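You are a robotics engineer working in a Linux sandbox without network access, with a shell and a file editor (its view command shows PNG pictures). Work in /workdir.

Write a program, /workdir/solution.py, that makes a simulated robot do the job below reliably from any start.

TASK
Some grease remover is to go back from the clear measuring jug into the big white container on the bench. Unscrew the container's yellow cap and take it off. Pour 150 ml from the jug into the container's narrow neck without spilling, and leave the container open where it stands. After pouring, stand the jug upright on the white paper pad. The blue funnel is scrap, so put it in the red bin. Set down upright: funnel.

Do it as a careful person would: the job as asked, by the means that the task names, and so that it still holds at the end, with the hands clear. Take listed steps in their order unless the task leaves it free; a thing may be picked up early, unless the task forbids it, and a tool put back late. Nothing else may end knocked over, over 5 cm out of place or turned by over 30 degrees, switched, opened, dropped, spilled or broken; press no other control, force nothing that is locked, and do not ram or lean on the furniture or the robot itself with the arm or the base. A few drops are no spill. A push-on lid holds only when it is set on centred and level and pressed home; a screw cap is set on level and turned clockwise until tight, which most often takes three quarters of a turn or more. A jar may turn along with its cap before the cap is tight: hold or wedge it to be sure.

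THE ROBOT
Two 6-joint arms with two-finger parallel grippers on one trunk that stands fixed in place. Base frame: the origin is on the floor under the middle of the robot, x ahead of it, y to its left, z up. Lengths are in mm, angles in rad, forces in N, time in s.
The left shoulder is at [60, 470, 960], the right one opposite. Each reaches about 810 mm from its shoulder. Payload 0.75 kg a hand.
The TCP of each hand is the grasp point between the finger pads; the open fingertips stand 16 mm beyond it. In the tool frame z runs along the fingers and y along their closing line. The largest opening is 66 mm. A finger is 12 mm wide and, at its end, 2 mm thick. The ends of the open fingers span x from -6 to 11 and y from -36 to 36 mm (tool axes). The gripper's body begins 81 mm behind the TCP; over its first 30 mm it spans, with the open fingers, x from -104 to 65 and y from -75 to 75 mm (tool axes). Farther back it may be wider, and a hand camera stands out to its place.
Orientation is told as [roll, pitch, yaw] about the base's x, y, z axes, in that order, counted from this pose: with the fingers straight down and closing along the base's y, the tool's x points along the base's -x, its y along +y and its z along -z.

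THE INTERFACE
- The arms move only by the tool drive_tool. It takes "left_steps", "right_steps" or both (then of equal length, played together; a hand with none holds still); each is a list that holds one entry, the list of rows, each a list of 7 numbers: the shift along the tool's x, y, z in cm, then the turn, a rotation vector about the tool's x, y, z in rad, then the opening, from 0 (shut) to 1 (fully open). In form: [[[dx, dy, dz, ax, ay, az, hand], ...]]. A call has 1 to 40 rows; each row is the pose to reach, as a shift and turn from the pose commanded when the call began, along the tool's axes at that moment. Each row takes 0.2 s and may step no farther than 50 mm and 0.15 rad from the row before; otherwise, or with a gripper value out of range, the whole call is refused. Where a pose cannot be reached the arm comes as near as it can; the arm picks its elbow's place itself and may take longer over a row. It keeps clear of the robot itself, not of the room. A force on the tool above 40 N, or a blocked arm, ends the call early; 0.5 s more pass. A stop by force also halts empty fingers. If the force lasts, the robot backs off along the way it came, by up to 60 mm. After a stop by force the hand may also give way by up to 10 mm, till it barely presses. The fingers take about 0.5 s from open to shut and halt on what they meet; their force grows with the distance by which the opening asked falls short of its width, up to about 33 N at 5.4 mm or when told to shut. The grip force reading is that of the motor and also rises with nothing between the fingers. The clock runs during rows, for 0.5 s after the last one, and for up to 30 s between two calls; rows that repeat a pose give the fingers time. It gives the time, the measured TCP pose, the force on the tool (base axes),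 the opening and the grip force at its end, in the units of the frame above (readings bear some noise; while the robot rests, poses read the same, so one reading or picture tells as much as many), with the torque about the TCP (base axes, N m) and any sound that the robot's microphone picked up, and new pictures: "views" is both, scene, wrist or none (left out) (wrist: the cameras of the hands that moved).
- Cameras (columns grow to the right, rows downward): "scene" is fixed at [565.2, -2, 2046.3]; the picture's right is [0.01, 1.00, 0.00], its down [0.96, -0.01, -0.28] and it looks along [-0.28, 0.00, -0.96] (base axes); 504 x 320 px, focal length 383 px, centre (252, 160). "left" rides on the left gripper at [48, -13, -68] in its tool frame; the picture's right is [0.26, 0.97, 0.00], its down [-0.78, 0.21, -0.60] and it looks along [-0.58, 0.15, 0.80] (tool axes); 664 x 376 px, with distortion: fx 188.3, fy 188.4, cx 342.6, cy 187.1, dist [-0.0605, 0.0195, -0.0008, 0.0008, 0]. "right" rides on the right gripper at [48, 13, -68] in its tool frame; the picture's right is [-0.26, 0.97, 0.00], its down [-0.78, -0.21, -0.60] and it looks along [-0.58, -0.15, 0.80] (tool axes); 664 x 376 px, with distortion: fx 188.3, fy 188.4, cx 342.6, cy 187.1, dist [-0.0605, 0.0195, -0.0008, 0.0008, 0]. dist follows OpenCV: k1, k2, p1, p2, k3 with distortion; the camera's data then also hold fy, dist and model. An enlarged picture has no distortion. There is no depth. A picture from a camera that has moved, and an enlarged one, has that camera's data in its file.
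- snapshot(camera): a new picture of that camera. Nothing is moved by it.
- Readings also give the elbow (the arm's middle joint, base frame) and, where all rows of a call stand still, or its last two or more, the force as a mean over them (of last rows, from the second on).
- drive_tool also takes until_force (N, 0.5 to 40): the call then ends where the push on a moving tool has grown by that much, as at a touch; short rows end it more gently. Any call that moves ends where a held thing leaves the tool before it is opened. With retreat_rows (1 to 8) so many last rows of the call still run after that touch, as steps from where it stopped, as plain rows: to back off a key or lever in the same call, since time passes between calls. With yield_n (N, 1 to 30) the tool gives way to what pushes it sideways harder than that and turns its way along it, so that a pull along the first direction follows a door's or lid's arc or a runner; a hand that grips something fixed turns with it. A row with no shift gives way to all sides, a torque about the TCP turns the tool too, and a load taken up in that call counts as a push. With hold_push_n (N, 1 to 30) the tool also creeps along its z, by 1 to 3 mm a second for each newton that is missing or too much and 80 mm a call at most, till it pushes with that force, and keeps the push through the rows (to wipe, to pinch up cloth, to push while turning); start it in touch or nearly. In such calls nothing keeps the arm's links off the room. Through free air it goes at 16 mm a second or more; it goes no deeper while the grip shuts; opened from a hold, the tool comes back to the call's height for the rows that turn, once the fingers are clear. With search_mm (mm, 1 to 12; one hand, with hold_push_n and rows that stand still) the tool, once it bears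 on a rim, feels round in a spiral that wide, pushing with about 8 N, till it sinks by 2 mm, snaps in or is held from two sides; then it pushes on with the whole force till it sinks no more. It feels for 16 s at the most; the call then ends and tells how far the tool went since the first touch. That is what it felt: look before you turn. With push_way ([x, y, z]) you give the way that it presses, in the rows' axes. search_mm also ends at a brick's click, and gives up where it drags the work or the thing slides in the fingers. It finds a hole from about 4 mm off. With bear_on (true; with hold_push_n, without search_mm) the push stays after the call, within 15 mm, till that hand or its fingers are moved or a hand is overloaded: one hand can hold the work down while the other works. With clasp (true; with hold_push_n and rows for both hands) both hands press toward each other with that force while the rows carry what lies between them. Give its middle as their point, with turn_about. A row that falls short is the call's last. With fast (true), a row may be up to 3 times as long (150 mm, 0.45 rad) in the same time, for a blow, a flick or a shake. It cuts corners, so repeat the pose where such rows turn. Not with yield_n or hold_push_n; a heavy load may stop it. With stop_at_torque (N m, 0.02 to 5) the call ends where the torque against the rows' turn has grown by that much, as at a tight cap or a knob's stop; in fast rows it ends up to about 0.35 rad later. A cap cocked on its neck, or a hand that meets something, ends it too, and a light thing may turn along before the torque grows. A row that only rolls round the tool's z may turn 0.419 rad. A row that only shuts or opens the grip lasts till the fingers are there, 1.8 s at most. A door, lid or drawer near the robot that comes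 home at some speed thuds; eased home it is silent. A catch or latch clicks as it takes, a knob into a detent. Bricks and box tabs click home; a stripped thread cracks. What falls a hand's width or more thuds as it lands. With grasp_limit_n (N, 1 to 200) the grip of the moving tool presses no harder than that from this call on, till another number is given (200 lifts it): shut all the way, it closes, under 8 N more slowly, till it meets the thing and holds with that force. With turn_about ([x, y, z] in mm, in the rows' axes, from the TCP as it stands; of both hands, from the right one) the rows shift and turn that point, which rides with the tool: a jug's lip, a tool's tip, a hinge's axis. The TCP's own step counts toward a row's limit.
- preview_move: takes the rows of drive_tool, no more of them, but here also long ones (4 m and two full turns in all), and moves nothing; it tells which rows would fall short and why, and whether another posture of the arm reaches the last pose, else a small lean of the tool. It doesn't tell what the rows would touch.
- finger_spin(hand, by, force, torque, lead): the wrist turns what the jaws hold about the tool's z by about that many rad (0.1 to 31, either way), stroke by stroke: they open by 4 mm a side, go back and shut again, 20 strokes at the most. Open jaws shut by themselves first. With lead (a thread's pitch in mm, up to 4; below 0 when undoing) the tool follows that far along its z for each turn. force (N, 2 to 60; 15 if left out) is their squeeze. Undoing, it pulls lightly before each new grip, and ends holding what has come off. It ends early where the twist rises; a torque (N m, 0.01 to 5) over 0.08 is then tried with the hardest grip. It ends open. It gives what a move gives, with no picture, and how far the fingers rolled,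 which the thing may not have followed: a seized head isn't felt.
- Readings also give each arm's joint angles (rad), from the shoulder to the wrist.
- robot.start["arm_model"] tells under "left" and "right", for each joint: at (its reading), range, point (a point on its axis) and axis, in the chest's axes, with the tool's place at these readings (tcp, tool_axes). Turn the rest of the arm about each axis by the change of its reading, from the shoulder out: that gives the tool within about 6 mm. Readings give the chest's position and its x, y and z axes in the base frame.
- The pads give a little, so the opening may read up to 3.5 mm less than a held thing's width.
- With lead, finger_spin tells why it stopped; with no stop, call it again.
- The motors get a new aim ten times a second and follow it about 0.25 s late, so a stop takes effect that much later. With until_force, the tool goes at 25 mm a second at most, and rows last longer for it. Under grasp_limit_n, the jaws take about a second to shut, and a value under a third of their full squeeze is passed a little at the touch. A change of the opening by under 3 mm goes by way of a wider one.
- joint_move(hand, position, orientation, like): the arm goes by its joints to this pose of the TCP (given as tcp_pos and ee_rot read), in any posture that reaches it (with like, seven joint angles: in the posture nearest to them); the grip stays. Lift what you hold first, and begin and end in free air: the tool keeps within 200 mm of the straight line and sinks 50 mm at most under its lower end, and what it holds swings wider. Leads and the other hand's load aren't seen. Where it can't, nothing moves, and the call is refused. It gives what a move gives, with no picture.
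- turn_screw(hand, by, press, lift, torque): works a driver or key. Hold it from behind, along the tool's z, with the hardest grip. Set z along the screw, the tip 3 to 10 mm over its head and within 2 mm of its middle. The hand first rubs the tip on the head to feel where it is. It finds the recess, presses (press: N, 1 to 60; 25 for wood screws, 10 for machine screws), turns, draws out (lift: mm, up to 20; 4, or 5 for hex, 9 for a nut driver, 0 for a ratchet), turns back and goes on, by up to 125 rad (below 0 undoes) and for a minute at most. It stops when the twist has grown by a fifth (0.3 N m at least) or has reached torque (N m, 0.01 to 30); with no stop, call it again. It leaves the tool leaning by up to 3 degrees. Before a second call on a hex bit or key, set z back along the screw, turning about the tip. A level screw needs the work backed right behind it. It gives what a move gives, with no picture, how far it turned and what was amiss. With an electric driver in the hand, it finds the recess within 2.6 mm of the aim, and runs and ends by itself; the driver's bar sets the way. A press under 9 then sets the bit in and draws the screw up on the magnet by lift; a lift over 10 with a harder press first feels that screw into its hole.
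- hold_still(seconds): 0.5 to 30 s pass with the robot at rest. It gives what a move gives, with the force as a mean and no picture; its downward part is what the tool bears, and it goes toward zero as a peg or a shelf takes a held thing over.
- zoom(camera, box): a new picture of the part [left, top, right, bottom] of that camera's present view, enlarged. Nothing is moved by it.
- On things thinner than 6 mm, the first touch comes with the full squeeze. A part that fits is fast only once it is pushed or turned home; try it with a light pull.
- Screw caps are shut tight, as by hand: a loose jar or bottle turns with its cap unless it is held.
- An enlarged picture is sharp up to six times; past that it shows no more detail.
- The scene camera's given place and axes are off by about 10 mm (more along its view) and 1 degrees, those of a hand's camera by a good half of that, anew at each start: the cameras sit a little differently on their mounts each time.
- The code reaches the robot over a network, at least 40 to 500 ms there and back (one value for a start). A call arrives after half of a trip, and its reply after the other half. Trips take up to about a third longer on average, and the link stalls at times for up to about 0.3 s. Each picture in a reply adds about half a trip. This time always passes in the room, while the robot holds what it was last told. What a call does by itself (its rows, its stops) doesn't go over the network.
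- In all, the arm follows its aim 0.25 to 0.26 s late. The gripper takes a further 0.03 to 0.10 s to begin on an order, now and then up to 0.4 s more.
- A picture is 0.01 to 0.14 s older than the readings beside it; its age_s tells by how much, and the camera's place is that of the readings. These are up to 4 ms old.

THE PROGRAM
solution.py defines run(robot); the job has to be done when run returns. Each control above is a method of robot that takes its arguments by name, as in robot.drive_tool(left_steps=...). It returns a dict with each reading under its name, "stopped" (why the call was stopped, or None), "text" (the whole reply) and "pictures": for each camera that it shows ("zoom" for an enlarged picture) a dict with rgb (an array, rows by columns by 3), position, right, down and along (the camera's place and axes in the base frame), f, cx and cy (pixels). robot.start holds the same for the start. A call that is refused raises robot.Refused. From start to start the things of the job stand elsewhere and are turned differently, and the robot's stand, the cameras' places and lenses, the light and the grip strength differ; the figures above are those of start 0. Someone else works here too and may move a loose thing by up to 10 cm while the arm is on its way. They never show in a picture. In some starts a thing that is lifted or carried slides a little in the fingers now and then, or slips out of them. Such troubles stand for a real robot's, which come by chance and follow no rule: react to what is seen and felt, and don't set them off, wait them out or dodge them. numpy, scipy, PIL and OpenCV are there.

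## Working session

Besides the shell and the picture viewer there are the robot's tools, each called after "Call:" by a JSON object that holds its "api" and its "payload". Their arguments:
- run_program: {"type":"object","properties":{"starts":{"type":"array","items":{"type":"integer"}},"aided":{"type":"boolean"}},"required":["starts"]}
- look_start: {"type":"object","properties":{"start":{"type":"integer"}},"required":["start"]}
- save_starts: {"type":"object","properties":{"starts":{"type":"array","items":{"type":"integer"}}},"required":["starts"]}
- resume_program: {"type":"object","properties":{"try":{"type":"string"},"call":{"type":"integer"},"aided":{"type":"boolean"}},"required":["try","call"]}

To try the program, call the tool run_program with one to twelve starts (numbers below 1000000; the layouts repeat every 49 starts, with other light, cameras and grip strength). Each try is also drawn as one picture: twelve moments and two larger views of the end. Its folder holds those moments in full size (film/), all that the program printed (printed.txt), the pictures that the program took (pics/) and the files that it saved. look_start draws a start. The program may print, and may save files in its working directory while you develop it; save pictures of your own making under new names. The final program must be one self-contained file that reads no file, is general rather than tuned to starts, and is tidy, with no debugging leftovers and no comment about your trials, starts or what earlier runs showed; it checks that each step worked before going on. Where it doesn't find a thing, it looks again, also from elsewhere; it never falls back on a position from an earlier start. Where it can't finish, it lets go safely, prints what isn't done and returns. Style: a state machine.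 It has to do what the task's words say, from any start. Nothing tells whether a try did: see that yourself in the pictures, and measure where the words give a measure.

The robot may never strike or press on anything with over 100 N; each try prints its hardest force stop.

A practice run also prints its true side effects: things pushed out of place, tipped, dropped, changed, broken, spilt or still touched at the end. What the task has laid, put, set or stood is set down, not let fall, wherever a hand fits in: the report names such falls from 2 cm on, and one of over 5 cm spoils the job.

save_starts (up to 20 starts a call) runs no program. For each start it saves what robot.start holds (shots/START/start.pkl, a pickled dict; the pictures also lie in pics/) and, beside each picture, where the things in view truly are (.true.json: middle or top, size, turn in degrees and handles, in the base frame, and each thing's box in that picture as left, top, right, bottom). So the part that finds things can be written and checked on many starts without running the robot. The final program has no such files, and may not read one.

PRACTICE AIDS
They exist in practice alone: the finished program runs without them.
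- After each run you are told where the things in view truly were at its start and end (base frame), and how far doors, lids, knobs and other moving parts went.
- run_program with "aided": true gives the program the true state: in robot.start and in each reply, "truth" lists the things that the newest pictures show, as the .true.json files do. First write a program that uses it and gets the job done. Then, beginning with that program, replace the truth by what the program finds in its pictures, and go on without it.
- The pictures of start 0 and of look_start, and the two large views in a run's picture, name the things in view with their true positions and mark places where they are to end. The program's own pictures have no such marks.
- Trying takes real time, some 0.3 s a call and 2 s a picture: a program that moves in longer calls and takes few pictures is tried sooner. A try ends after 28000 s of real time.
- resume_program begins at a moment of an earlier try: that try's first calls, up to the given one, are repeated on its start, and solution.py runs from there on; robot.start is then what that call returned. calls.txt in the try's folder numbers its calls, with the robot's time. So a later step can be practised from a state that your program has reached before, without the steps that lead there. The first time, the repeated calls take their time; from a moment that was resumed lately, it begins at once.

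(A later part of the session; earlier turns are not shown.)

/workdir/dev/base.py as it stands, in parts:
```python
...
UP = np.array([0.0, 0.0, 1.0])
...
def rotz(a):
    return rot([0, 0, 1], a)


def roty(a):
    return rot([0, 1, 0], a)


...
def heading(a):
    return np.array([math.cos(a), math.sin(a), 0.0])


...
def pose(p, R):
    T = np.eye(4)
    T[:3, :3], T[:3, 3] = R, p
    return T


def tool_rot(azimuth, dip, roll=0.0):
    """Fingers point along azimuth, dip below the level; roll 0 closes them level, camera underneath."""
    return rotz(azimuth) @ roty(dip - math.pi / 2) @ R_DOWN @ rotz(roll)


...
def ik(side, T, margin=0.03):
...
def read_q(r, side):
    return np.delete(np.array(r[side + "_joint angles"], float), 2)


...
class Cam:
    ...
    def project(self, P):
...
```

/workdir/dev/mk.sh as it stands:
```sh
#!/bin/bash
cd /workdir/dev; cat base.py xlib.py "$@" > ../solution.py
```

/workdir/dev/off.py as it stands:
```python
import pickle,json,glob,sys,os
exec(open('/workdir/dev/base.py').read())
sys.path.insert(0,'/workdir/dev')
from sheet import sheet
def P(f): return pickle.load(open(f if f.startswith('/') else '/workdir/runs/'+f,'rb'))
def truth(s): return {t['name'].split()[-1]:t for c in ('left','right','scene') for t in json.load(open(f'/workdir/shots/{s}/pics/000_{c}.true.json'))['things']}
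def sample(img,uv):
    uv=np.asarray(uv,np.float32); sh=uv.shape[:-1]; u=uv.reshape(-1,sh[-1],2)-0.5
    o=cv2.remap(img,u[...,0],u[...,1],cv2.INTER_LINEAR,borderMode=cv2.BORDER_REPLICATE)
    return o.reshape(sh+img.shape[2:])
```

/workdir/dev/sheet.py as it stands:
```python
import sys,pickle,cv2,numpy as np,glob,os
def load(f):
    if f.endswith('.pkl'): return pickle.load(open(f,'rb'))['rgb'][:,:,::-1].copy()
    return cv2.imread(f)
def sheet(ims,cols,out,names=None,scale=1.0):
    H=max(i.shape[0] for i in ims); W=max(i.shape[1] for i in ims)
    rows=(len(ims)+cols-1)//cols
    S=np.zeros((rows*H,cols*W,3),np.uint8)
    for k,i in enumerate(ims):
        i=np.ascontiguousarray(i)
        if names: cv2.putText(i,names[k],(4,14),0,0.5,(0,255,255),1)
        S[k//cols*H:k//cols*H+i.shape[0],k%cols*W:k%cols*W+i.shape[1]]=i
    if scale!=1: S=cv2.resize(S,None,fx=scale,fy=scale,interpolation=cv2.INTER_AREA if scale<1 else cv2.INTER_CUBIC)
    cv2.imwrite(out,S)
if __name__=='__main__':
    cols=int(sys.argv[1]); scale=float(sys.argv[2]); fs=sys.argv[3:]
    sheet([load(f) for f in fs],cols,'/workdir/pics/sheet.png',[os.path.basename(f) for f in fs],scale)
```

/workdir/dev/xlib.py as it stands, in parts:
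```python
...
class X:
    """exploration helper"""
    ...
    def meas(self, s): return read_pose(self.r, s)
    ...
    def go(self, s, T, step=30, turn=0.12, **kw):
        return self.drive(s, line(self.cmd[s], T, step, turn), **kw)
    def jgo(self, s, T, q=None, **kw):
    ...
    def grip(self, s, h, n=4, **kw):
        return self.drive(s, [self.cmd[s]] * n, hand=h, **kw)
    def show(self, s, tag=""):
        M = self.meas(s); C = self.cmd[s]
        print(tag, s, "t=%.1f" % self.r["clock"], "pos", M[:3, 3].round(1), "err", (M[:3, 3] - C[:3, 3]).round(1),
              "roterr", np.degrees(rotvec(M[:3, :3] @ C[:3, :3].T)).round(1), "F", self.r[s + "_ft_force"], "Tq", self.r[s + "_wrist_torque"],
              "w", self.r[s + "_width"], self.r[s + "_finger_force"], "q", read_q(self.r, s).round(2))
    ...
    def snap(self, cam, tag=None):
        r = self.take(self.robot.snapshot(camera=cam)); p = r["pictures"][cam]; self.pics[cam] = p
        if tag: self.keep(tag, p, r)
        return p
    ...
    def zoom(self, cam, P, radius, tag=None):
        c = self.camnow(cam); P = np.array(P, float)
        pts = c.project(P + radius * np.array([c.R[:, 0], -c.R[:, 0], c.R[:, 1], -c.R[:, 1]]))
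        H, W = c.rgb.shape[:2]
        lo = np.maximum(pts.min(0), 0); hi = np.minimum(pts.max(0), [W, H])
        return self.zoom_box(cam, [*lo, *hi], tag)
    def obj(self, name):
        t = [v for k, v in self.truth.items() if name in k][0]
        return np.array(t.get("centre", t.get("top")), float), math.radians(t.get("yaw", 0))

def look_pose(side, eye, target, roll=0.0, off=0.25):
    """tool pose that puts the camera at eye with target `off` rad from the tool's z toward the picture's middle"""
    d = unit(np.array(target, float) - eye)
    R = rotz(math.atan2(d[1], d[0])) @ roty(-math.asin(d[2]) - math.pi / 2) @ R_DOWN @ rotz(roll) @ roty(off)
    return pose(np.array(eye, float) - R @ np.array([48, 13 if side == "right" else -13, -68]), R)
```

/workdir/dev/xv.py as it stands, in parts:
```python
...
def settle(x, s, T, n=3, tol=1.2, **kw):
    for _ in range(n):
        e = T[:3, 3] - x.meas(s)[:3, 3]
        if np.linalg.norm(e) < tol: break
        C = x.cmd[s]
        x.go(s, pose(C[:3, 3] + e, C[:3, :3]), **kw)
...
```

View /workdir/pics/sheet.png

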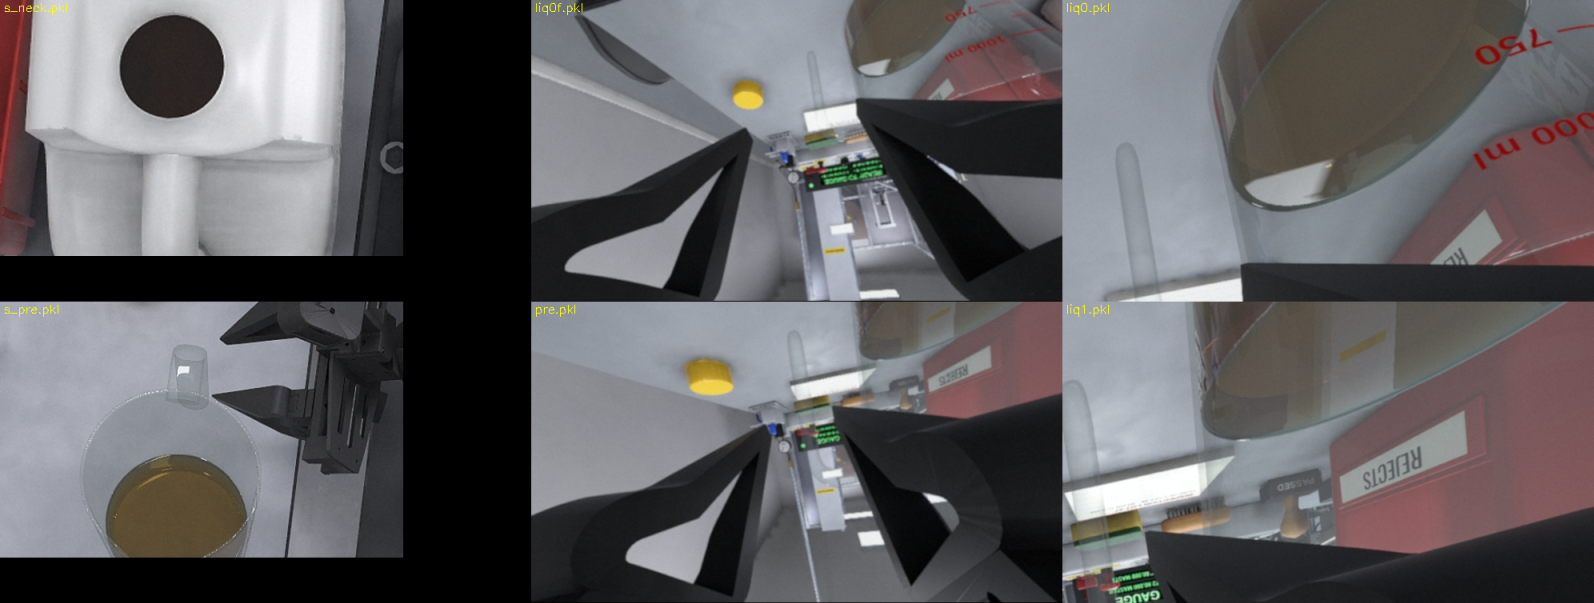

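```bash
cd /workdir/dev; cat >> xv.py <<'EOF'
LIP = np.array([-70.0, 0, 145])
def jug_pose(lip, psi, th):
    R = rotz(psi + math.pi) @ roty(-th)
    return pose(np.array(lip, float) - R @ LIP, R)
def trj(x, tag=""):
    x.zoom("scene", x.meas("right")[:3, 3], 250)
    print(tag, [(k.split()[-1], t["centre"], t.get("yaw"), t.get("tilt")) for k, t in x.truth.items() if k.split()[-1] in ("container", "jug")])
EOF
cat > e8.py <<'EOF'

def run(robot):
    x = X(robot); s = "right"; h = "left"
    x.hand[s] = 0.55
    x.snap("scene"); x.snap("right"); x.snap("left")
    R = tool_rot(0.0, math.radians(30)); T = pose([322, -314, 884], R)
    x.go(s, T, step=10); settle(x, s, T); x.show(s); x.snap(s, "in")
    x.grip(s, 0.0); x.show(s); trj(x, "gripped"); x.snap(s, "gripped")
    x.go(s, pose(x.cmd[s][:3, 3] + [0, 0, 60], x.cmd[s][:3, :3]), step=8); x.show(s); trj(x, "lifted"); x.snap(s, "lifted")
    c, yaw = x.obj("jug"); J = pose(c - rotz(yaw) @ [14, 0, 72.5], rotz(yaw)); G = np.linalg.inv(J) @ x.meas(s)
    print("G", G.round(3).tolist())
    neck = np.array([307, 48, 1083.0]); psi = math.radians(155)
    eye = neck + 260 * heading(math.radians(70)) - 50 * heading(psi) + [0, 0, 50]
    x.jgo(h, look_pose(h, eye, neck - 70 * heading(psi) + [0, 0, 20], off=0.1)); x.show(h)
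    x.go(s, pose(x.cmd[s][:3, 3] + [20, 0, 230], x.cmd[s][:3, :3]), step=20)
    x.go(s, jug_pose(neck + [40, -100, 160], psi, 0) @ G, step=20, turn=0.08); x.show(s); trj(x, "up")
    x.zoom(h, neck - 70 * heading(psi) + [0, 0, 60], 130, "l_up")
    for th, up in ((25, 90), (45, 50), (52, 35)):
        T = jug_pose(neck - 10 * heading(psi) + [0, 0, up], psi, math.radians(th)) @ G
        x.go(s, T, step=10, turn=0.04); settle(x, s, T); x.show(s); trj(x, th); print("   want", (T @ np.linalg.inv(G) @ [14, 0, 72.5, 1]).round(1))
        x.zoom(h, neck - 60 * heading(psi) + [0, 0, 20], 100, "l_%d" % th)
    x.snap(h, "l_full"); x.snap(s, "r_full"); x.zoom("scene", neck - 60 * heading(psi), 120, "s_52")
EOF
./mk.sh vis0.py xv.py e8.py
```

```text
(no output)
```

Call:
{"api": "resume_program", "payload": {"try": "011_start2", "call": 98, "aided": true}}

```text
start 2: the program ran to its end; ended at 159 s after 38 calls; force stops 0; side effects: jug tipped; jug is still touched; picture: runs/012_start2/film.png
truly, at the start (base frame, mm): grease remover container middle [309.0, 50.0, 941.0], turned 90.0 degrees; measuring jug middle [309.0, -240.0, 872.0], turned -90.0 degrees; inspection pad middle [522.0, -287.0, 804.0], turned -95.0 degrees; funnel middle [337.0, 340.0, 862.0], turned 154.0 degrees; reject bin top [464.0, 10.0, 804.0], turned 0.0 degrees; steel ring middle [607.0, 490.0, 893.0], turned -20.0 degrees; air valve middle [592.0, -450.0, 860.0], turned to 0.0 degrees (shut 0.0, open 90.0); lid middle [309.0, 50.0, 1075.0], turned 90.0 degrees
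truly, at the end (base frame, mm): grease remover container middle [307.0, 48.0, 941.0], turned 94.0 degrees; measuring jug middle [403.0, -7.0, 1138.0], turned -16.0 degrees; inspection pad middle [522.0, -287.0, 804.0], turned -95.0 degrees; funnel middle [337.0, 340.0, 862.0], turned 154.0 degrees; height gauge lever middle [607.0, 7.0, 938.0], turned to -0.0 degrees (shut 0.0, open 60.0); reject bin middle [464.0, 10.0, 862.0], turned 0.0 degrees; height gauge middle [629.0, 50.0, 905.0], turned -90.0 degrees; gauge platen middle [609.0, 50.0, 838.0], slid to -0.0 (shut 0.0, open 55.0); steel ring middle [607.0, 490.0, 893.0], turned -20.0 degrees; rubber stamp middle [629.0, -95.0, 839.0], turned -90.0 degrees
truly, parts that move: air valve turns from 0 (shut) to 90 (open) degrees: 0 at the start, 0 to 0 on the way, 0 at the end; height gauge lever turns from 0 (shut) to 60 (open) degrees: -0 at the start, -0 to -0 on the way, -0 at the end; gauge platen slides from 0 (shut) to 55 (open) mm: -0 at the start, -0 to -0 on the way, -0 at the end; tool drawer slides from 0 (shut) to 360 (open) mm: 0 at the start, 0 to 0 on the way, 0 at the end; emergency stop button slides from 0 (shut) to 8 (open) mm: 0 at the start, 0 to 0 on the way, 0 at the end; height gauge zero button slides from 0 (shut) to 4 (open) mm: -0 at the start, -0 to -0 on the way, -0 at the end; mastering button slides from 0 (shut) to 4 (open) mm: -0 at the start, -0 to -0 on the way, -0 at the end; gauge start button slides from 0 (shut) to 4 (open) mm: -0 at the start, -0 to -0 on the way, -0 at the end
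 right t=131.0 pos [ 322.5 -313.5  884.8] err [-3.8 -1.4  3.8] roterr [ 0.5 -0.1 -0. ] F [-9.0, -8.8, 6.1] Tq [-0.01, -0.25, -0.09] w 36.6 0.1 q [ 1.05  0.    2.73 -1.83  0.89  2.7 ]
 right t=132.7 pos [ 323.6 -312.5  884.9] err [-2.7 -0.4  3.9] roterr [ 1.1 -0.2 -0.3] F [-4.6, -6.3, 5.8] Tq [0.09, 0.09, 0.09] w 8.9 32.7 q [ 1.05  0.01  2.73 -1.84  0.89  2.7 ]
gripped [('container', [307.0, 48.0, 941.0], 94.0, 0), ('jug', [327.0, -242.0, 873.0], -94.0, 0)]
 right t=135.2 pos [ 322.1 -316.7  932.7] err [-4.2 -4.6 -8.3] roterr [-2.   1.   0.4] F [-0.6, 1.3, -17.3] Tq [-0.5, -0.23, -0.12] w 8.9 32.7 q [ 1.04 -0.24  2.68 -1.56  0.84  2.25]
lifted [('container', [307.0, 48.0, 941.0], 94.0, 0), ('jug', [322.0, -247.0, 904.0], -92.0, 10)]
G [[0.05, -0.999, -0.018, 83.654], [-0.514, -0.041, 0.857, 2.532], [-0.856, -0.034, -0.515, 101.2], [0.0, 0.0, 0.0, 1.0]]
 left t=137.2 pos [ 429.3  197.2 1170.2] err [-3.8  3.3  4.7] roterr [ 0.  -0.6  0.7] F [-14.7, 1.9, -5.1] Tq [0.18, -0.14, 0.31] w 66.0 0.0 q [ 0.2   0.24  1.41  1.35  1.61 -1.67]
 right t=143.8 pos [ 485.5 -119.9 1192.4] err [-1.8 -5.3 -6.8] roterr [-1.2 -0.6  0.3] F [-17.5, -8.0, -14.7] Tq [-0.2, -0.57, -0.22] w 8.9 33.0 q [ 0.5   0.18  1.22  0.68  0.96 -0.87]
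up [('container', [307.0, 48.0, 941.0], 94.0, 0), ('jug', [414.0, -95.0, 1170.0], -23.0, 11)]
 right t=149.2 pos [ 460.2  -19.1 1199.1] err [-0.4 -0.7 -5.4] roterr [-1.4  0.   0.4] F [2.3, 2.0, 0.8] Tq [-0.46, -0.05, 0.04] w 8.9 33.5 q [ 0.82  0.26  1.09  0.1   0.73 -0.67]
25 [('container', [307.0, 48.0, 941.0], 94.0, 0), ('jug', [405.0, -3.0, 1144.0], -22.0, 35)]
   want [ 4.1280e+02 -1.3000e+00  1.1428e+03  1.0000e+00]
 right t=154.2 pos [ 443.7  -13.  1213.3] err [  3.5   8.3 -29.5] roterr [-3.   1.9 -0. ] F [5.8, 9.3, -4.0] Tq [-0.35, 0.06, -0.15] w 8.9 32.8 q [ 0.93  0.22  1.14 -0.28  0.68 -0.62]
45 [('container', [307.0, 48.0, 941.0], 94.0, 0), ('jug', [406.0, -9.0, 1141.0], -17.0, 53)]
   want [ 4.1640e+02 -3.0000e+00  1.1411e+03  1.0000e+00]
 right t=158.2 pos [ 432.6   -7.5 1213. ] err [  1.6   5.8 -26.2] roterr [-2.6  1.5  0.1] F [-3.6, -4.3, -14.0] Tq [0.07, -0.25, 0.04] w 8.6 32.7 q [ 0.98  0.2   1.22 -0.47  0.61 -0.55]
52 [('container', [307.0, 48.0, 941.0], 94.0, 0), ('jug', [402.0, -7.0, 1138.0], -16.0, 59)]
   want [ 4.1470e+02 -2.2000e+00  1.1396e+03  1.0000e+00]
```

```bash
cd /workdir/runs/012_start2; head -7 printed.txt | cut -c1-200; python3 /workdir/dev/sheet.py 3 0.8 gripped.pkl lifted.pkl r_full.pkl l_up.pkl l_25.pkl l_45.pkl l_52.pkl l_full.pkl s_52.pkl; tail -1 calls.txt
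```

```text
 right t=131.0 pos [ 322.5 -313.5  884.8] err [-3.8 -1.4  3.8] roterr [ 0.5 -0.1 -0. ] F [-9.0, -8.8, 6.1] Tq [-0.01, -0.25, -0.09] w 36.6 0.1 q [ 1.05  0.    2.73 -1.83  0.89  2.7 ]
 right t=132.7 pos [ 323.6 -312.5  884.9] err [-2.7 -0.4  3.9] roterr [ 1.1 -0.2 -0.3] F [-4.6, -6.3, 5.8] Tq [0.09, 0.09, 0.09] w 8.9 32.7 q [ 1.05  0.01  2.73 -1.84  0.89  2.7 ]
gripped [('container', [307.0, 48.0, 941.0], 94.0, 0), ('jug', [327.0, -242.0, 873.0], -94.0, 0)]
 right t=135.2 pos [ 322.1 -316.7  932.7] err [-4.2 -4.6 -8.3] roterr [-2.   1.   0.4] F [-0.6, 1.3, -17.3] Tq [-0.5, -0.23, -0.12] w 8.9 32.7 q [ 1.04 -0.24  2.68 -1.56  0.84  2.25]
lifted [('container', [307.0, 48.0, 941.0], 94.0, 0), ('jug', [322.0, -247.0, 904.0], -92.0, 10)]
G [[0.05, -0.999, -0.018, 83.654], [-0.514, -0.041, 0.857, 2.532], [-0.856, -0.034, -0.515, 101.2], [0.0, 0.0, 0.0, 1.0]]
 left t=137.2 pos [ 429.3  197.2 1170.2] err [-3.8  3.3  4.7] roterr [ 0.  -0.6  0.7] F [-14.7, 1.9, -5.1] Tq [0.18, -0.14, 0.31] w 66.0 0.0 q [ 0.2   0.24  1.41  1.35  1.61 -1.67]
136 158.7 s zoom
```

View /workdir/pics/sheet.png

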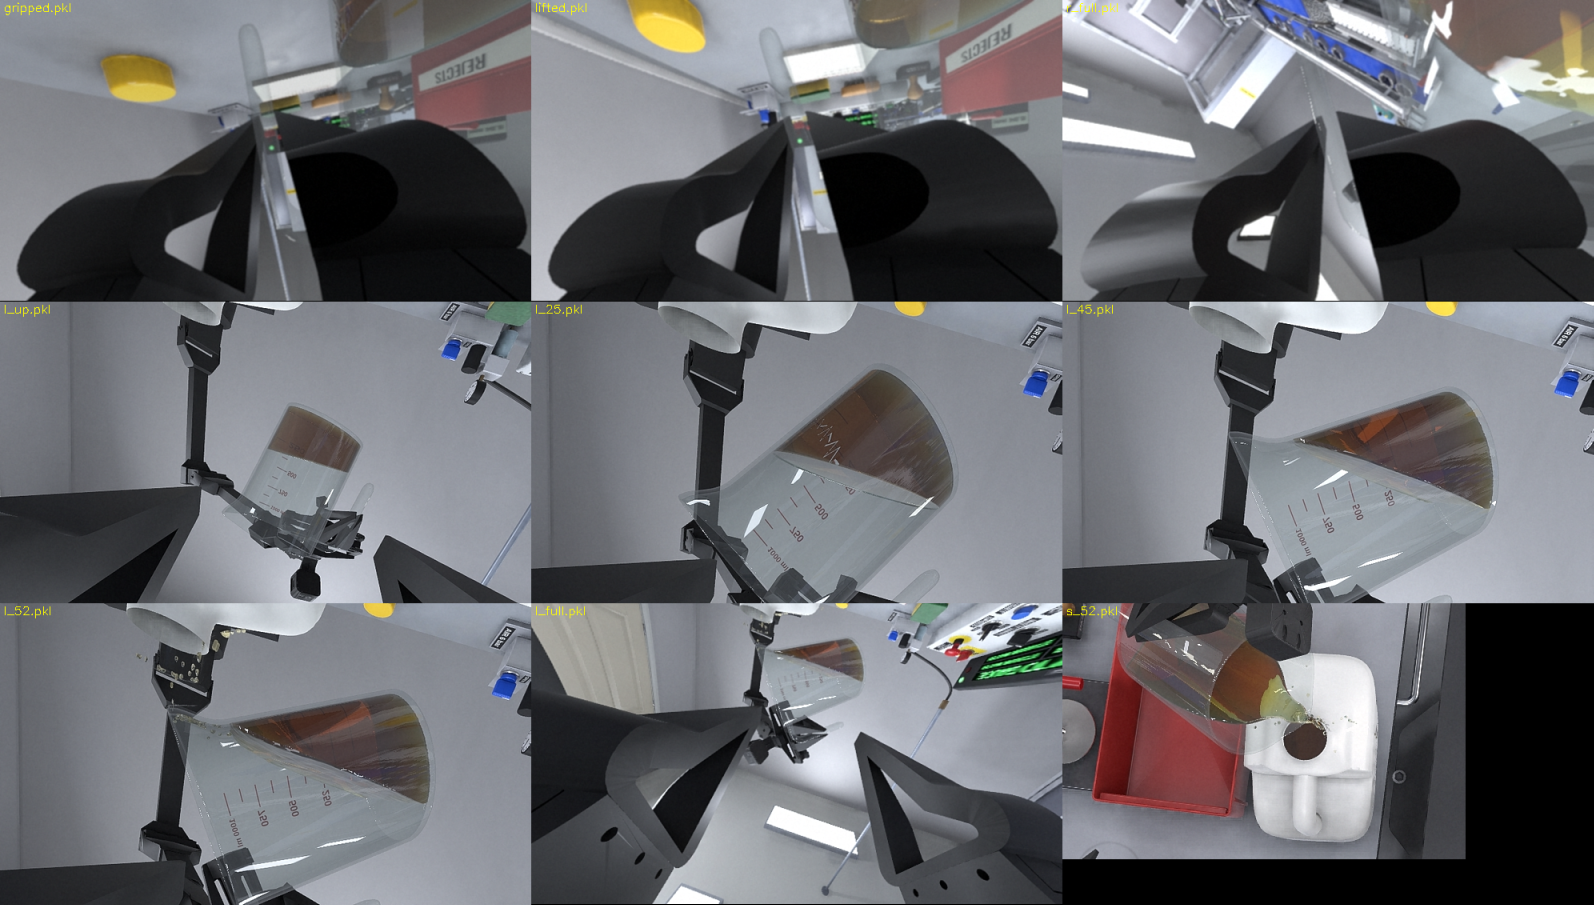

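```bash
cd /workdir/runs/012_start2; python3 - <<'EOF'
exec(open('/workdir/dev/off.py').read())
for f in ['012_start2/'+n for n in ('gripped','lifted','l_up','l_25','l_45','l_52')]+['008_start2/cap%d'%i for i in (0,1,2,3)]:
    d=P(f+'.pkl'); q=read_q(d['reading'],'right'); qc=min(ik('right',d['cmd']['right'],0),key=lambda a:abs(a-q).sum())
    print(f,np.degrees(q-qc).round(1),q.round(2))
ims=[cv2.rotate(P('012_start2/'+n+'.pkl')['rgb'][:,:,::-1].copy(),cv2.ROTATE_180) for n in ('l_45','l_52')]
sheet(ims,2,'/workdir/pics/sheet.png',scale=1.25)
EOF
```

```text
012_start2/gripped [ 0.6 -1.4  0.5  0.9 -0.   0.1] [ 1.05  0.01  2.73 -1.84  0.89  2.7 ]
012_start2/lifted [ 0.3  0.6  0.9  0.5 -0.  -1. ] [ 1.04 -0.24  2.68 -1.56  0.84  2.25]
012_start2/l_up [-0.3 -0.9  2.  -0.3 -0.2 -1.7] [ 0.5   0.18  1.22  0.68  0.96 -0.87]
012_start2/l_25 [ 0.   0.1  0.1 -0.4  0.9 -0.7] [ 0.82  0.26  1.09  0.1   0.73 -0.67]
012_start2/l_45 [ 0.4  2.1  0.5 -0.5  1.   0.2] [ 0.93  0.22  1.14 -0.28  0.68 -0.62]
012_start2/l_52 [ 0.2  1.4  1.4 -0.1  0.2 -0.2] [ 0.98  0.2   1.22 -0.47  0.61 -0.55]
008_start2/cap0 [ 0.   0.1  0.8 -0.3  0.5 -0.3] [ 1.42  0.3   1.13 -0.72  1.28  1.04]
008_start2/cap1 [ 0.  -0.1  1.1 -0.3 -0.3 -0.1] [ 1.34  0.38  1.16 -0.7   1.11  1.07]
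008_start2/cap2 [ 0.  -0.   1.2 -0.6 -0.3  0.2] [ 1.34  0.39  1.19 -0.73  1.11  1.09]
008_start2/cap3 [-0.  -0.   0.9 -0.1 -0.2 -0.2] [ 1.34  0.38  1.18 -0.71  1.1   1.08]
```

View /workdir/pics/sheet.png

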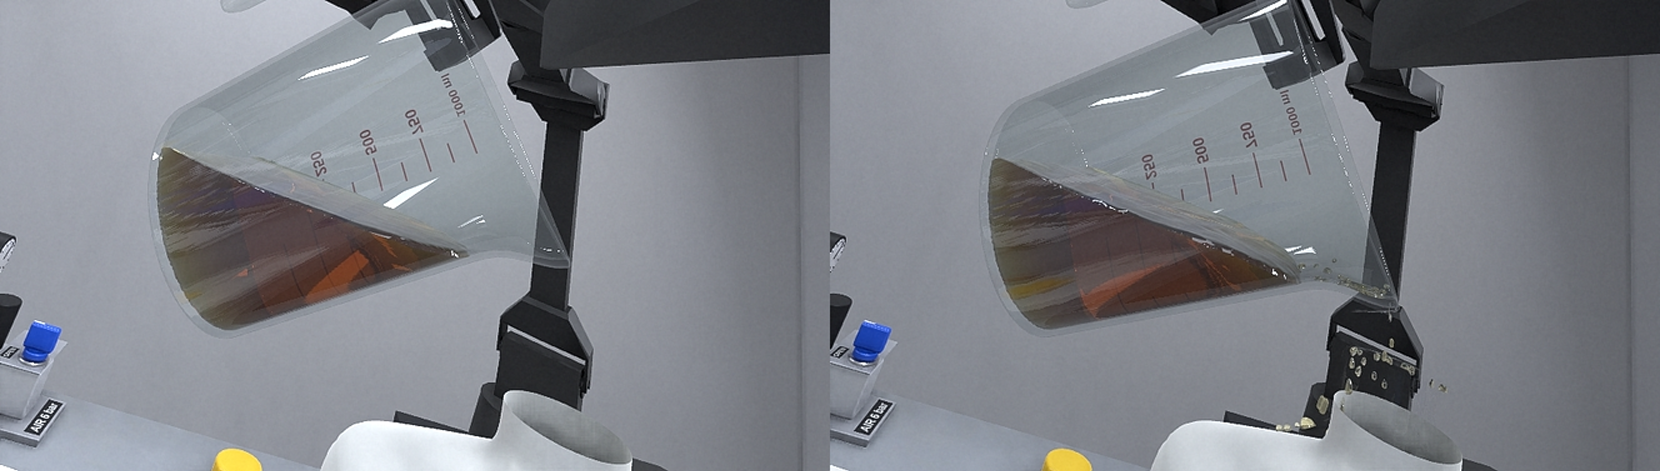

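```bash
cd /workdir/dev; sed -n '112,136p' ../runs/012_start2/calls.txt | tr '\n' ';'; cat > e9.py <<'EOF'

def run(robot):
    x = X(robot); s = "right"; h = "left"
    x.hand[s] = 0.0
    x.snap("scene"); x.snap("left")
    neck = np.array([307, 48, 1083.0]); psi = math.radians(160)
    tg = neck - 65 * heading(psi) + [0, 0, 45]
    x.zoom("scene", tg, 130, "s")
    for az, el, d in ((70, 0, 270), (70, 15, 270), (70, 30, 260), (95, 30, 260), (95, 42, 260), (95, 15, 270), (120, 25, 260)):
        e = math.radians(el)
        T = look_pose(h, tg + d * (math.cos(e) * heading(math.radians(az)) + math.sin(e) * UP), tg, off=-0.12)
        if not ik(h, T): print("no", az, el); continue
        x.jgo(h, T); x.zoom(h, tg, 95, "v%d_%d" % (az, el))
EOF
./mk.sh vis0.py xv.py e9.py
```

```text
112 140.2 s drive_tool;113 143.8 s drive_tool;114 143.9 s zoom;115 144.0 s zoom;116 146.8 s drive_tool;117 147.6 s drive_tool;118 148.4 s drive_tool;119 149.2 s drive_tool;120 149.2 s zoom;121 149.3 s zoom;122 151.8 s drive_tool;123 152.5 s drive_tool;124 153.4 s drive_tool;125 154.2 s drive_tool;126 154.3 s zoom;127 154.4 s zoom;128 155.8 s drive_tool;129 156.6 s drive_tool;130 157.4 s drive_tool;131 158.2 s drive_tool;132 158.2 s zoom;133 158.4 s zoom;134 158.5 s snapshot;135 158.6 s snapshot;136 158.7 s zoom;
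```

Call:
{"api": "resume_program", "payload": {"try": "012_start2", "call": 127, "aided": true}}

```text
start 2: the program ran to its end; ended at 165 s after 17 calls; force stops 0; side effects: jug tipped; jug is still touched; picture: runs/013_start2/film.png
truly, at the start (base frame, mm): grease remover container middle [309.0, 50.0, 941.0], turned 90.0 degrees; measuring jug middle [309.0, -240.0, 872.0], turned -90.0 degrees; inspection pad middle [522.0, -287.0, 804.0], turned -95.0 degrees; funnel middle [337.0, 340.0, 862.0], turned 154.0 degrees; reject bin top [464.0, 10.0, 804.0], turned 0.0 degrees; steel ring middle [607.0, 490.0, 893.0], turned -20.0 degrees; air valve middle [592.0, -450.0, 860.0], turned to 0.0 degrees (shut 0.0, open 90.0); lid middle [309.0, 50.0, 1075.0], turned 90.0 degrees
truly, at the end (base frame, mm): grease remover container middle [307.0, 48.0, 941.0], turned 94.0 degrees; measuring jug middle [406.0, -9.0, 1145.0], turned -18.0 degrees; inspection pad middle [522.0, -287.0, 804.0], turned -95.0 degrees; funnel middle [337.0, 340.0, 862.0], turned 154.0 degrees; height gauge lever middle [607.0, 7.0, 938.0], turned to -0.0 degrees (shut 0.0, open 60.0); reject bin middle [464.0, 10.0, 862.0], turned 0.0 degrees; height gauge middle [629.0, 50.0, 905.0], turned -90.0 degrees; gauge platen middle [609.0, 50.0, 838.0], slid to -0.0 (shut 0.0, open 55.0); rubber stamp middle [629.0, -95.0, 839.0], turned -90.0 degrees
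truly, parts that move: air valve turns from 0 (shut) to 90 (open) degrees: 0 at the start, 0 to 0 on the way, 0 at the end; tool drawer slides from 0 (shut) to 360 (open) mm: 0 at the start, 0 to 0 on the way, 0 at the end; height gauge lever turns from 0 (shut) to 60 (open) degrees: -0 at the start, -0 to -0 on the way, -0 at the end; gauge platen slides from 0 (shut) to 55 (open) mm: -0 at the start, -0 to -0 on the way, -0 at the end; height gauge zero button slides from 0 (shut) to 4 (open) mm: -0 at the start, -0 to -0 on the way, -0 at the end; mastering button slides from 0 (shut) to 4 (open) mm: -0 at the start, -0 to -0 on the way, -0 at the end; gauge start button slides from 0 (shut) to 4 (open) mm: -0 at the start, -0 to -0 on the way, -0 at the end; reset button slides from 0 (shut) to 4 (open) mm: -0 at the start, -0 to -0 on the way, -0 at the end
```

```bash
cd /workdir/runs/013_start2; python3 - <<'EOF'
exec(open('/workdir/dev/off.py').read())
fs=sorted(glob.glob('/workdir/runs/013_start2/v*.pkl'))
ims=[cv2.rotate(P(f)['rgb'][:,60:600,::-1].copy(),cv2.ROTATE_180) for f in fs]
sheet(ims,3,'/workdir/pics/sheet.png',[os.path.basename(f) for f in fs],scale=1.0)
EOF
```

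```text
(no output)
```

View /workdir/pics/sheet.png

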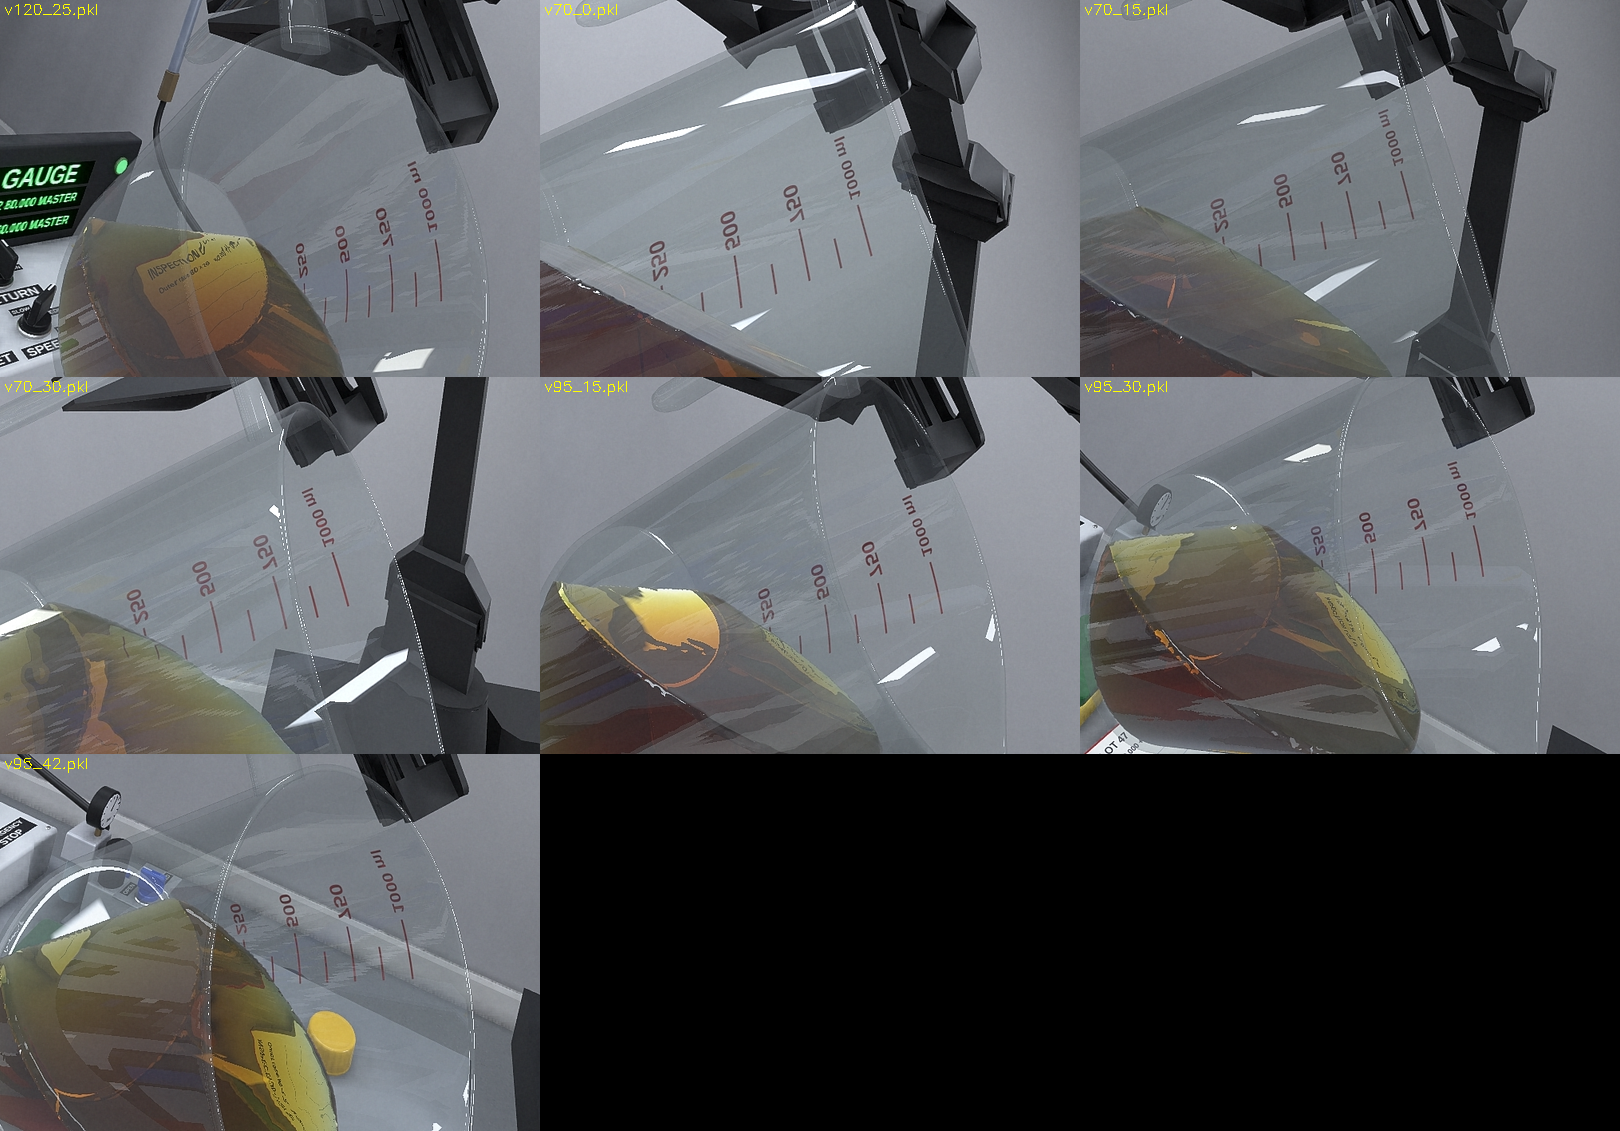

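```bash
cd /workdir/dev; cat > vision.py <<'EOF'


def sample(img, uv):
    uv = np.asarray(uv, np.float32) - 0.5
    flat = uv.reshape(-1, uv.shape[-2], 2)
    out = cv2.remap(img, flat[..., 0], flat[..., 1], cv2.INTER_LINEAR, borderMode=cv2.BORDER_REPLICATE)
    return out.reshape(uv.shape[:-1] + img.shape[2:])


def grey_gains(rgb):
    px = rgb.reshape(-1, 3).astype(np.float32)
    px = px[(px.min(1) > 60) & (px.max(1) < 240) & (np.ptp(px, axis=1) < 0.25 * px.max(1))]
    return np.median(px[:, 1:2] / px, axis=0).astype(np.float32) if len(px) else np.ones(3, np.float32)


class View(Cam):
    """A picture with its camera and its feature maps, which run from 0 to about 1."""

    def __init__(self, pic, gains):
        super().__init__(pic)
        self.img = cv2.GaussianBlur(self.rgb.astype(np.float32), (0, 0), 0.6) * gains
        self.size = np.array(self.rgb.shape[1::-1])
        self.maps = {}

    def map(self, kind):
        if kind not in self.maps:
            r, g, b = cv2.split(self.img)
            total = (r + g + b) / 3 + 25
            if kind == "yellow":
                m = np.clip((np.minimum(r, g) - b) / total / 0.45, 0, 1)
            elif kind == "brown":
                m = np.clip((r / 2 + g / 2 - b) / total / 0.2, -0.2, 1)
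            elif kind == "blue":
                m = np.clip((b - r) / total / 0.5, 0, 1)
            elif kind == "red":
                m = np.clip((r - np.maximum(g, b)) / total / 0.5, 0, 1)
            elif kind == "tick":
                m = np.clip((r - g) / total / 0.25, -0.3, 1)
            elif kind == "glint":
                m = np.clip(total - cv2.medianBlur(total, 5), 0, 20) / 12
            elif kind == "edge":
                m = np.log(self.img + 25) * 2.5
            elif kind == "white":
                m = np.log(self.img.min(2) + 25) * 2
            else:
                m = -np.log(total) * 2
            self.maps[kind] = m.astype(np.float32)
        return self.maps[kind]

    def inside(self, uv, border=2):
        return np.all((uv > border) & (uv < self.size - border), axis=-1)


def ring(r, z, n=48):
    a = np.arange(n) * 2 * math.pi / n
    return np.stack([r * np.cos(a), r * np.sin(a), np.full(n, float(z))], 1)


def hull(uv, first=0):
    i = cv2.convexHull(uv.astype(np.float32), returnPoints=False)[:, 0] + first
    return np.stack([i, np.roll(i, -1)], 1)


def strand(n, first=0, closed=False):
    i = np.arange(n) + first
    return np.stack([i, np.roll(i, -1)], 1)[:n if closed else n - 1]


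def probes(uv, segments, spacing=3.0):
    d = uv[segments[:, 1]] - uv[segments[:, 0]]
    size = np.linalg.norm(d, axis=1) + 1e-9
    end = np.cumsum(size)
    s = np.arange(min(spacing, end[-1]) / 2, end[-1], max(spacing, end[-1] / 200))
    k = np.searchsorted(end, s)
    return segments[k], (1 - (end[k] - s) / size[k])[:, None], np.stack([d[k, 1], -d[k, 0]], 1) / size[k, None]


def feel(view, kind, c, n, reach):
    """Looks along the normals n from the points c for a feature; gives its offset and how clear it is."""
    blur = max(1.0, reach / 5)
    o = np.arange(-reach - 3 * blur, reach + 3 * blur + 0.01, 0.5)
    side = np.stack([-n[:, 1], n[:, 0]], 1)
    across = o[None, :, None] * n[:, None]
    prof = sum(sample(view.map(kind), (c + k * side)[:, None] + across) for k in (-2, -1, 0, 1, 2)) / 5
    k = np.arange(-int(6 * blur), int(6 * blur) + 1) * 0.5 / blur
    if kind in ("tick", "glint"):
        kern = (1 - (k / 1.4) ** 2) * np.exp(-(k / 1.4) ** 2 / 2)
        kern = (kern - kern.mean()) * blur ** 0.5 * 2
        kern = kern / kern[kern > 0].sum() * 2 * blur ** 0.5
    else:
        kern = -k * np.exp(-k ** 2 / 2)
        kern = kern / kern[kern > 0].sum()
    resp = cv2.filter2D(prof, -1, kern[None].astype(np.float32), borderType=cv2.BORDER_REPLICATE)
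    if kind == "edge":
        resp = np.minimum(np.linalg.norm(resp, axis=2), 0.6 + 0.1 * np.linalg.norm(resp, axis=2))
    j = np.clip((resp * np.exp(-(o / reach) ** 2 / 2) * (np.abs(o) <= reach)).argmax(1), 1, len(o) - 2)
    a, b, e = (resp[np.arange(len(j)), j + k] for k in (-1, 0, 1))
    peak = (b >= a) & (b >= e)
    return o[j] + 0.25 * np.clip((e - a) / np.maximum(2 * b - a - e, 1e-6), -2, 2), np.clip(b / 0.15 - 0.5, 0, 1) * peak


def fit(view, points, curves, x0, spread, reaches=(16, 10, 6, 4, 3, 2), start=None):
    """Moves the model points(x) till its curves(uv, x, reach) lie on the picture's features.

    x0 and spread are the prior. Gives x and, for each named curve, the share of it that was found.
    """
    x0, spread = np.array(x0, float), np.array(spread, float)
    x = x0.copy() if start is None else np.array(start, float)
    free = np.flatnonzero(spread > 0)
    for reach in reaches:
        uv = view.project(points(x))
        parts = []
        for name, kind, segments in curves(uv, x, reach):
            if len(segments):
                seg, t, n = probes(uv, segments)
                c = uv[seg[:, 0]] * (1 - t) + uv[seg[:, 1]] * t
                shift, clear = feel(view, kind, c, n, reach)
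                parts.append((seg, t, n, (c * n).sum(1) + shift, clear * view.inside(c), np.full(len(c), name)))
        seg, t, n, goal, clear, names = (np.concatenate(a) for a in zip(*parts))

        def at(p):
            q = view.project(points(p))
            return ((q[seg[:, 0]] * (1 - t) + q[seg[:, 1]] * t) * n).sum(1)

        now = at(x)
        J = np.stack([(at(x + 1e-3 * np.diag(spread)[i]) - now) / 1e-3 for i in free], 1)
        step = np.zeros(len(free))
        for _ in range(6):
            err = goal - now - J @ step
            w = clear / (1 + (err / max(0.6, reach / 4)) ** 2) * min(1.0, 100 / len(err)) / max(0.5, reach / 5) ** 2
            step = np.linalg.solve(J.T @ (J * w[:, None]) + np.eye(len(free)),
                                   J.T @ (w * (goal - now)) - (x - x0)[free] / spread[free])
        x[free] += step * spread[free]
    found = clear * (np.abs(goal - at(x)) < 1.3)
    return x, {name: float(found[names == name].mean()) for name in map(str, np.unique(names))}


def blobs(mask, least=12):
    n, labels, stats, _ = cv2.connectedComponentsWithStats(mask.astype(np.uint8))
    return [np.argwhere(labels == i)[:, ::-1] + 0.5 for i in range(1, n) if stats[i, 4] >= least]


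def moved(T, x, pivot):
    """T shifted by x[:3] and turned by x[3:6] (base axes) about its own point pivot."""
    R = Rot.from_rotvec(x[3:6]).as_matrix() @ T[:3, :3]
    return pose(T[:3, :3] @ pivot + T[:3, 3] + x[:3] - R @ pivot, R)


def carry(T, points):
    return np.asarray(points, float) @ T[:3, :3].T + T[:3, 3]
EOF
cat > jugcal.py <<'EOF'
exec(open('/workdir/dev/off.py').read()); exec(open('/workdir/dev/vision.py').read())
S=dict(floor=3,rf=48,taper=0.062,ro=50,to=0.066,rimz=144.5,rim=58.6,bulge=11.4,dip=0,t0=-125,tl=-103,ts=-113,z2=35,z3=50,z4=65,z5=79,z6=93,z7=106,z8=119,zb=1.5)
if os.path.exists('/workdir/dev/S.json'): S.update(json.load(open('/workdir/dev/S.json')))
PIV=np.array([0,0,60.])
def liquid(S,level,lean,across,n=64):
    e=ring(1,0,n); slope=e[:,0]*lean+e[:,1]*across
    room=level-S['floor']-S['rf']*slope
    low=e*S['rf']+UP*S['floor']; top=low+np.clip(room/(1+S['taper']*slope),0,125)[:,None]*(e*S['taper']+UP)
    g=np.array([lean,across,0.0]); back=np.minimum(room,0)[:,None]*g/max(g@g,1e-9)
    return np.vstack([low+back,top+back])
def shape(S):
    a=np.linspace(-np.pi,np.pi,96,endpoint=False); b=np.exp(-(a/math.radians(17.5))**2); r=S['rim']+S['bulge']*b
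    rim=np.stack([-r*np.cos(a),r*np.sin(a),S['rimz']-S['dip']*b],1)
    body=np.vstack([ring(S['ro']+S['to']*S['zb'],S['zb']),ring(S['ro']+S['to']*110,110)])
    tk=[]
    for k in range(2,9):
        a=np.radians(np.linspace(S['t0'],S['ts'] if k%2 else S['tl'],4)); r=S['ro']+S['to']*S['z%d'%k]
        tk.append(np.stack([r*np.cos(a),r*np.sin(a),a*0+S['z%d'%k]],1))
    return np.vstack([rim,body,*tk])
def curves(uv,x,reach):
    out=[('liquid','brown',hull(uv[220:],220))]
    if reach<=10:
        out+=[('rim','glint',strand(96,0,True)),('ticks','tick',np.vstack([strand(4,192+4*k) for k in range(7)]))]
    if reach<=4:
        h=hull(uv[96:192],96); out.append(('wall','edge',h[(h<144).any(1)]))
    return out
def draw(v,pts,x):
    im=cv2.resize(v.rgb[:,:,::-1],None,fx=1,fy=1); uv=v.project(pts)
    for (n,k,sg),col in zip(curves(uv,x,2),[(0,255,0),(255,0,255),(255,255,0),(0,255,255)]):
        seg,t,_=probes(uv,sg,5); c=uv[seg[:,0]]*(1-t)+uv[seg[:,1]]*t
        for p in c: cv2.circle(im,tuple(((p-.5)*16).astype(int)),12,col,-1,cv2.LINE_AA,4)
    return cv2.rotate(im,cv2.ROTATE_180)
G=grey_gains(P('012_start2/l_full.pkl')['rgb'])
def truthT(c,yaw,tilt):
    R=rotz(math.radians(yaw))@roty(-math.radians(tilt)); return pose(np.array(c)-R@[14,0,72.5],R)
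D=[('012_start2/l_up',[414,-95,1170],-23,11),('012_start2/l_25',[405,-3,1144],-22,35),('012_start2/l_45',[406,-9,1141],-21,53)]+[('013_start2/v'+n,[406,-9,1145],-21,53) for n in ('120_25','70_15','70_30','95_15','95_30','95_42')]
if __name__=='__main__':
  ims=[];X={}
  old=pickle.load(open('/workdir/dev/X.pkl','rb')) if os.path.exists('/workdir/dev/X.pkl') else {}
  for f,c,yaw,tilt in D:
    v=View(P(f+'.pkl'),G); T=truthT(c,yaw,tilt); sh=shape(S)
    pts=lambda x: carry(moved(T,x,PIV),np.vstack([sh,liquid(S,*x[6:9])]))
    x0=np.array([0,0,0,0,0,0,48,math.tan(math.radians(tilt)),0]); best=None
    for k in range(40):
        st=x0.copy(); st[:3]=np.random.randn(3)*12; st[3:6]=np.random.randn(3)*0.04
        if k==0 and f in old: st=old[f]
        x,q=fit(v,pts,curves,x0,[20,20,20,.1,.1,.1,10,.1,.06],reaches=(30,16,10,10,6,6,4,3,2) if k%2 else (10,10,6,6,4,3,2),start=st)
        if best is None or sum(q.values())>sum(best[1].values()): best=(x,q)
    x,q=best; X[f]=x; print(f,x[:3].round(1),np.degrees(x[3:6]).round(1),x[6:].round(2),{k:round(a,2) for k,a in q.items()})
    ims.append(draw(v,pts(x),x)[:,60:600])
  pickle.dump(X,open('/workdir/dev/X.pkl','wb'))
  sheet(ims[1:3]+ims[3:4]+ims[6:],3,'/workdir/pics/sheet.png')
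EOF
time python3 jugcal.py
```

```text
012_start2/l_up [-11.6  -3.4   5.2] [-0.8 -1.8  0.8] [41.36  0.19 -0.  ] {'liquid': 0.61, 'rim': 0.58, 'ticks': 0.03, 'wall': 0.23}
012_start2/l_25 [-6.8 -4.1  1.7] [ 1.6 -2.3 -6.2] [ 3.891e+01  7.200e-01 -1.000e-02] {'liquid': 0.24, 'rim': 0.34, 'ticks': 0.05, 'wall': 0.41}
012_start2/l_45 [-7.7 -2.6  2.5] [-3.1 -1.8 -6.8] [ 3.583e+01  1.310e+00 -3.000e-02] {'liquid': 0.32, 'rim': 0.51, 'ticks': 0.0, 'wall': 0.37}
013_start2/v120_25 [  1.8   1.3 -12.4] [-4.5  7.2  2.7] [49.29  1.33  0.  ] {'liquid': 0.1, 'rim': 0.09, 'ticks': 0.62, 'wall': 0.05}
013_start2/v70_15 [-4.8 -5.6  5.4] [-1.9  0.4 -1.9] [48.    1.33  0.  ] {'liquid': 0.0, 'rim': 0.32, 'ticks': 0.65, 'wall': 0.03}
013_start2/v70_30 [-10.6 -10.6 -11.5] [ 0.6 -0.7  4.4] [5.182e+01 1.330e+00 1.000e-02] {'liquid': 0.0, 'rim': 0.21, 'ticks': 0.49, 'wall': 0.0}
013_start2/v95_15 [-2.9 -6.7  0.4] [-1.6 -2.4 -7.1] [ 3.473e+01  1.350e+00 -2.000e-02] {'liquid': 0.18, 'rim': 0.51, 'ticks': 0.0, 'wall': 0.38}
013_start2/v95_30 [-0.8 -2.8 -0. ] [-3.1 -1.7 -5.6] [34.08  1.37 -0.1 ] {'liquid': 0.33, 'rim': 0.53, 'ticks': 0.0, 'wall': 0.34}
013_start2/v95_42 [ -0.3   1.9 -14. ] [ 1.1 -0.6 -7.8] [ 3.517e+01  1.310e+00 -2.000e-02] {'liquid': 0.23, 'rim': 0.42, 'ticks': 0.01, 'wall': 0.21}
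real	0m14.445s
user	0m12.650s
sys	0m0.149s
```

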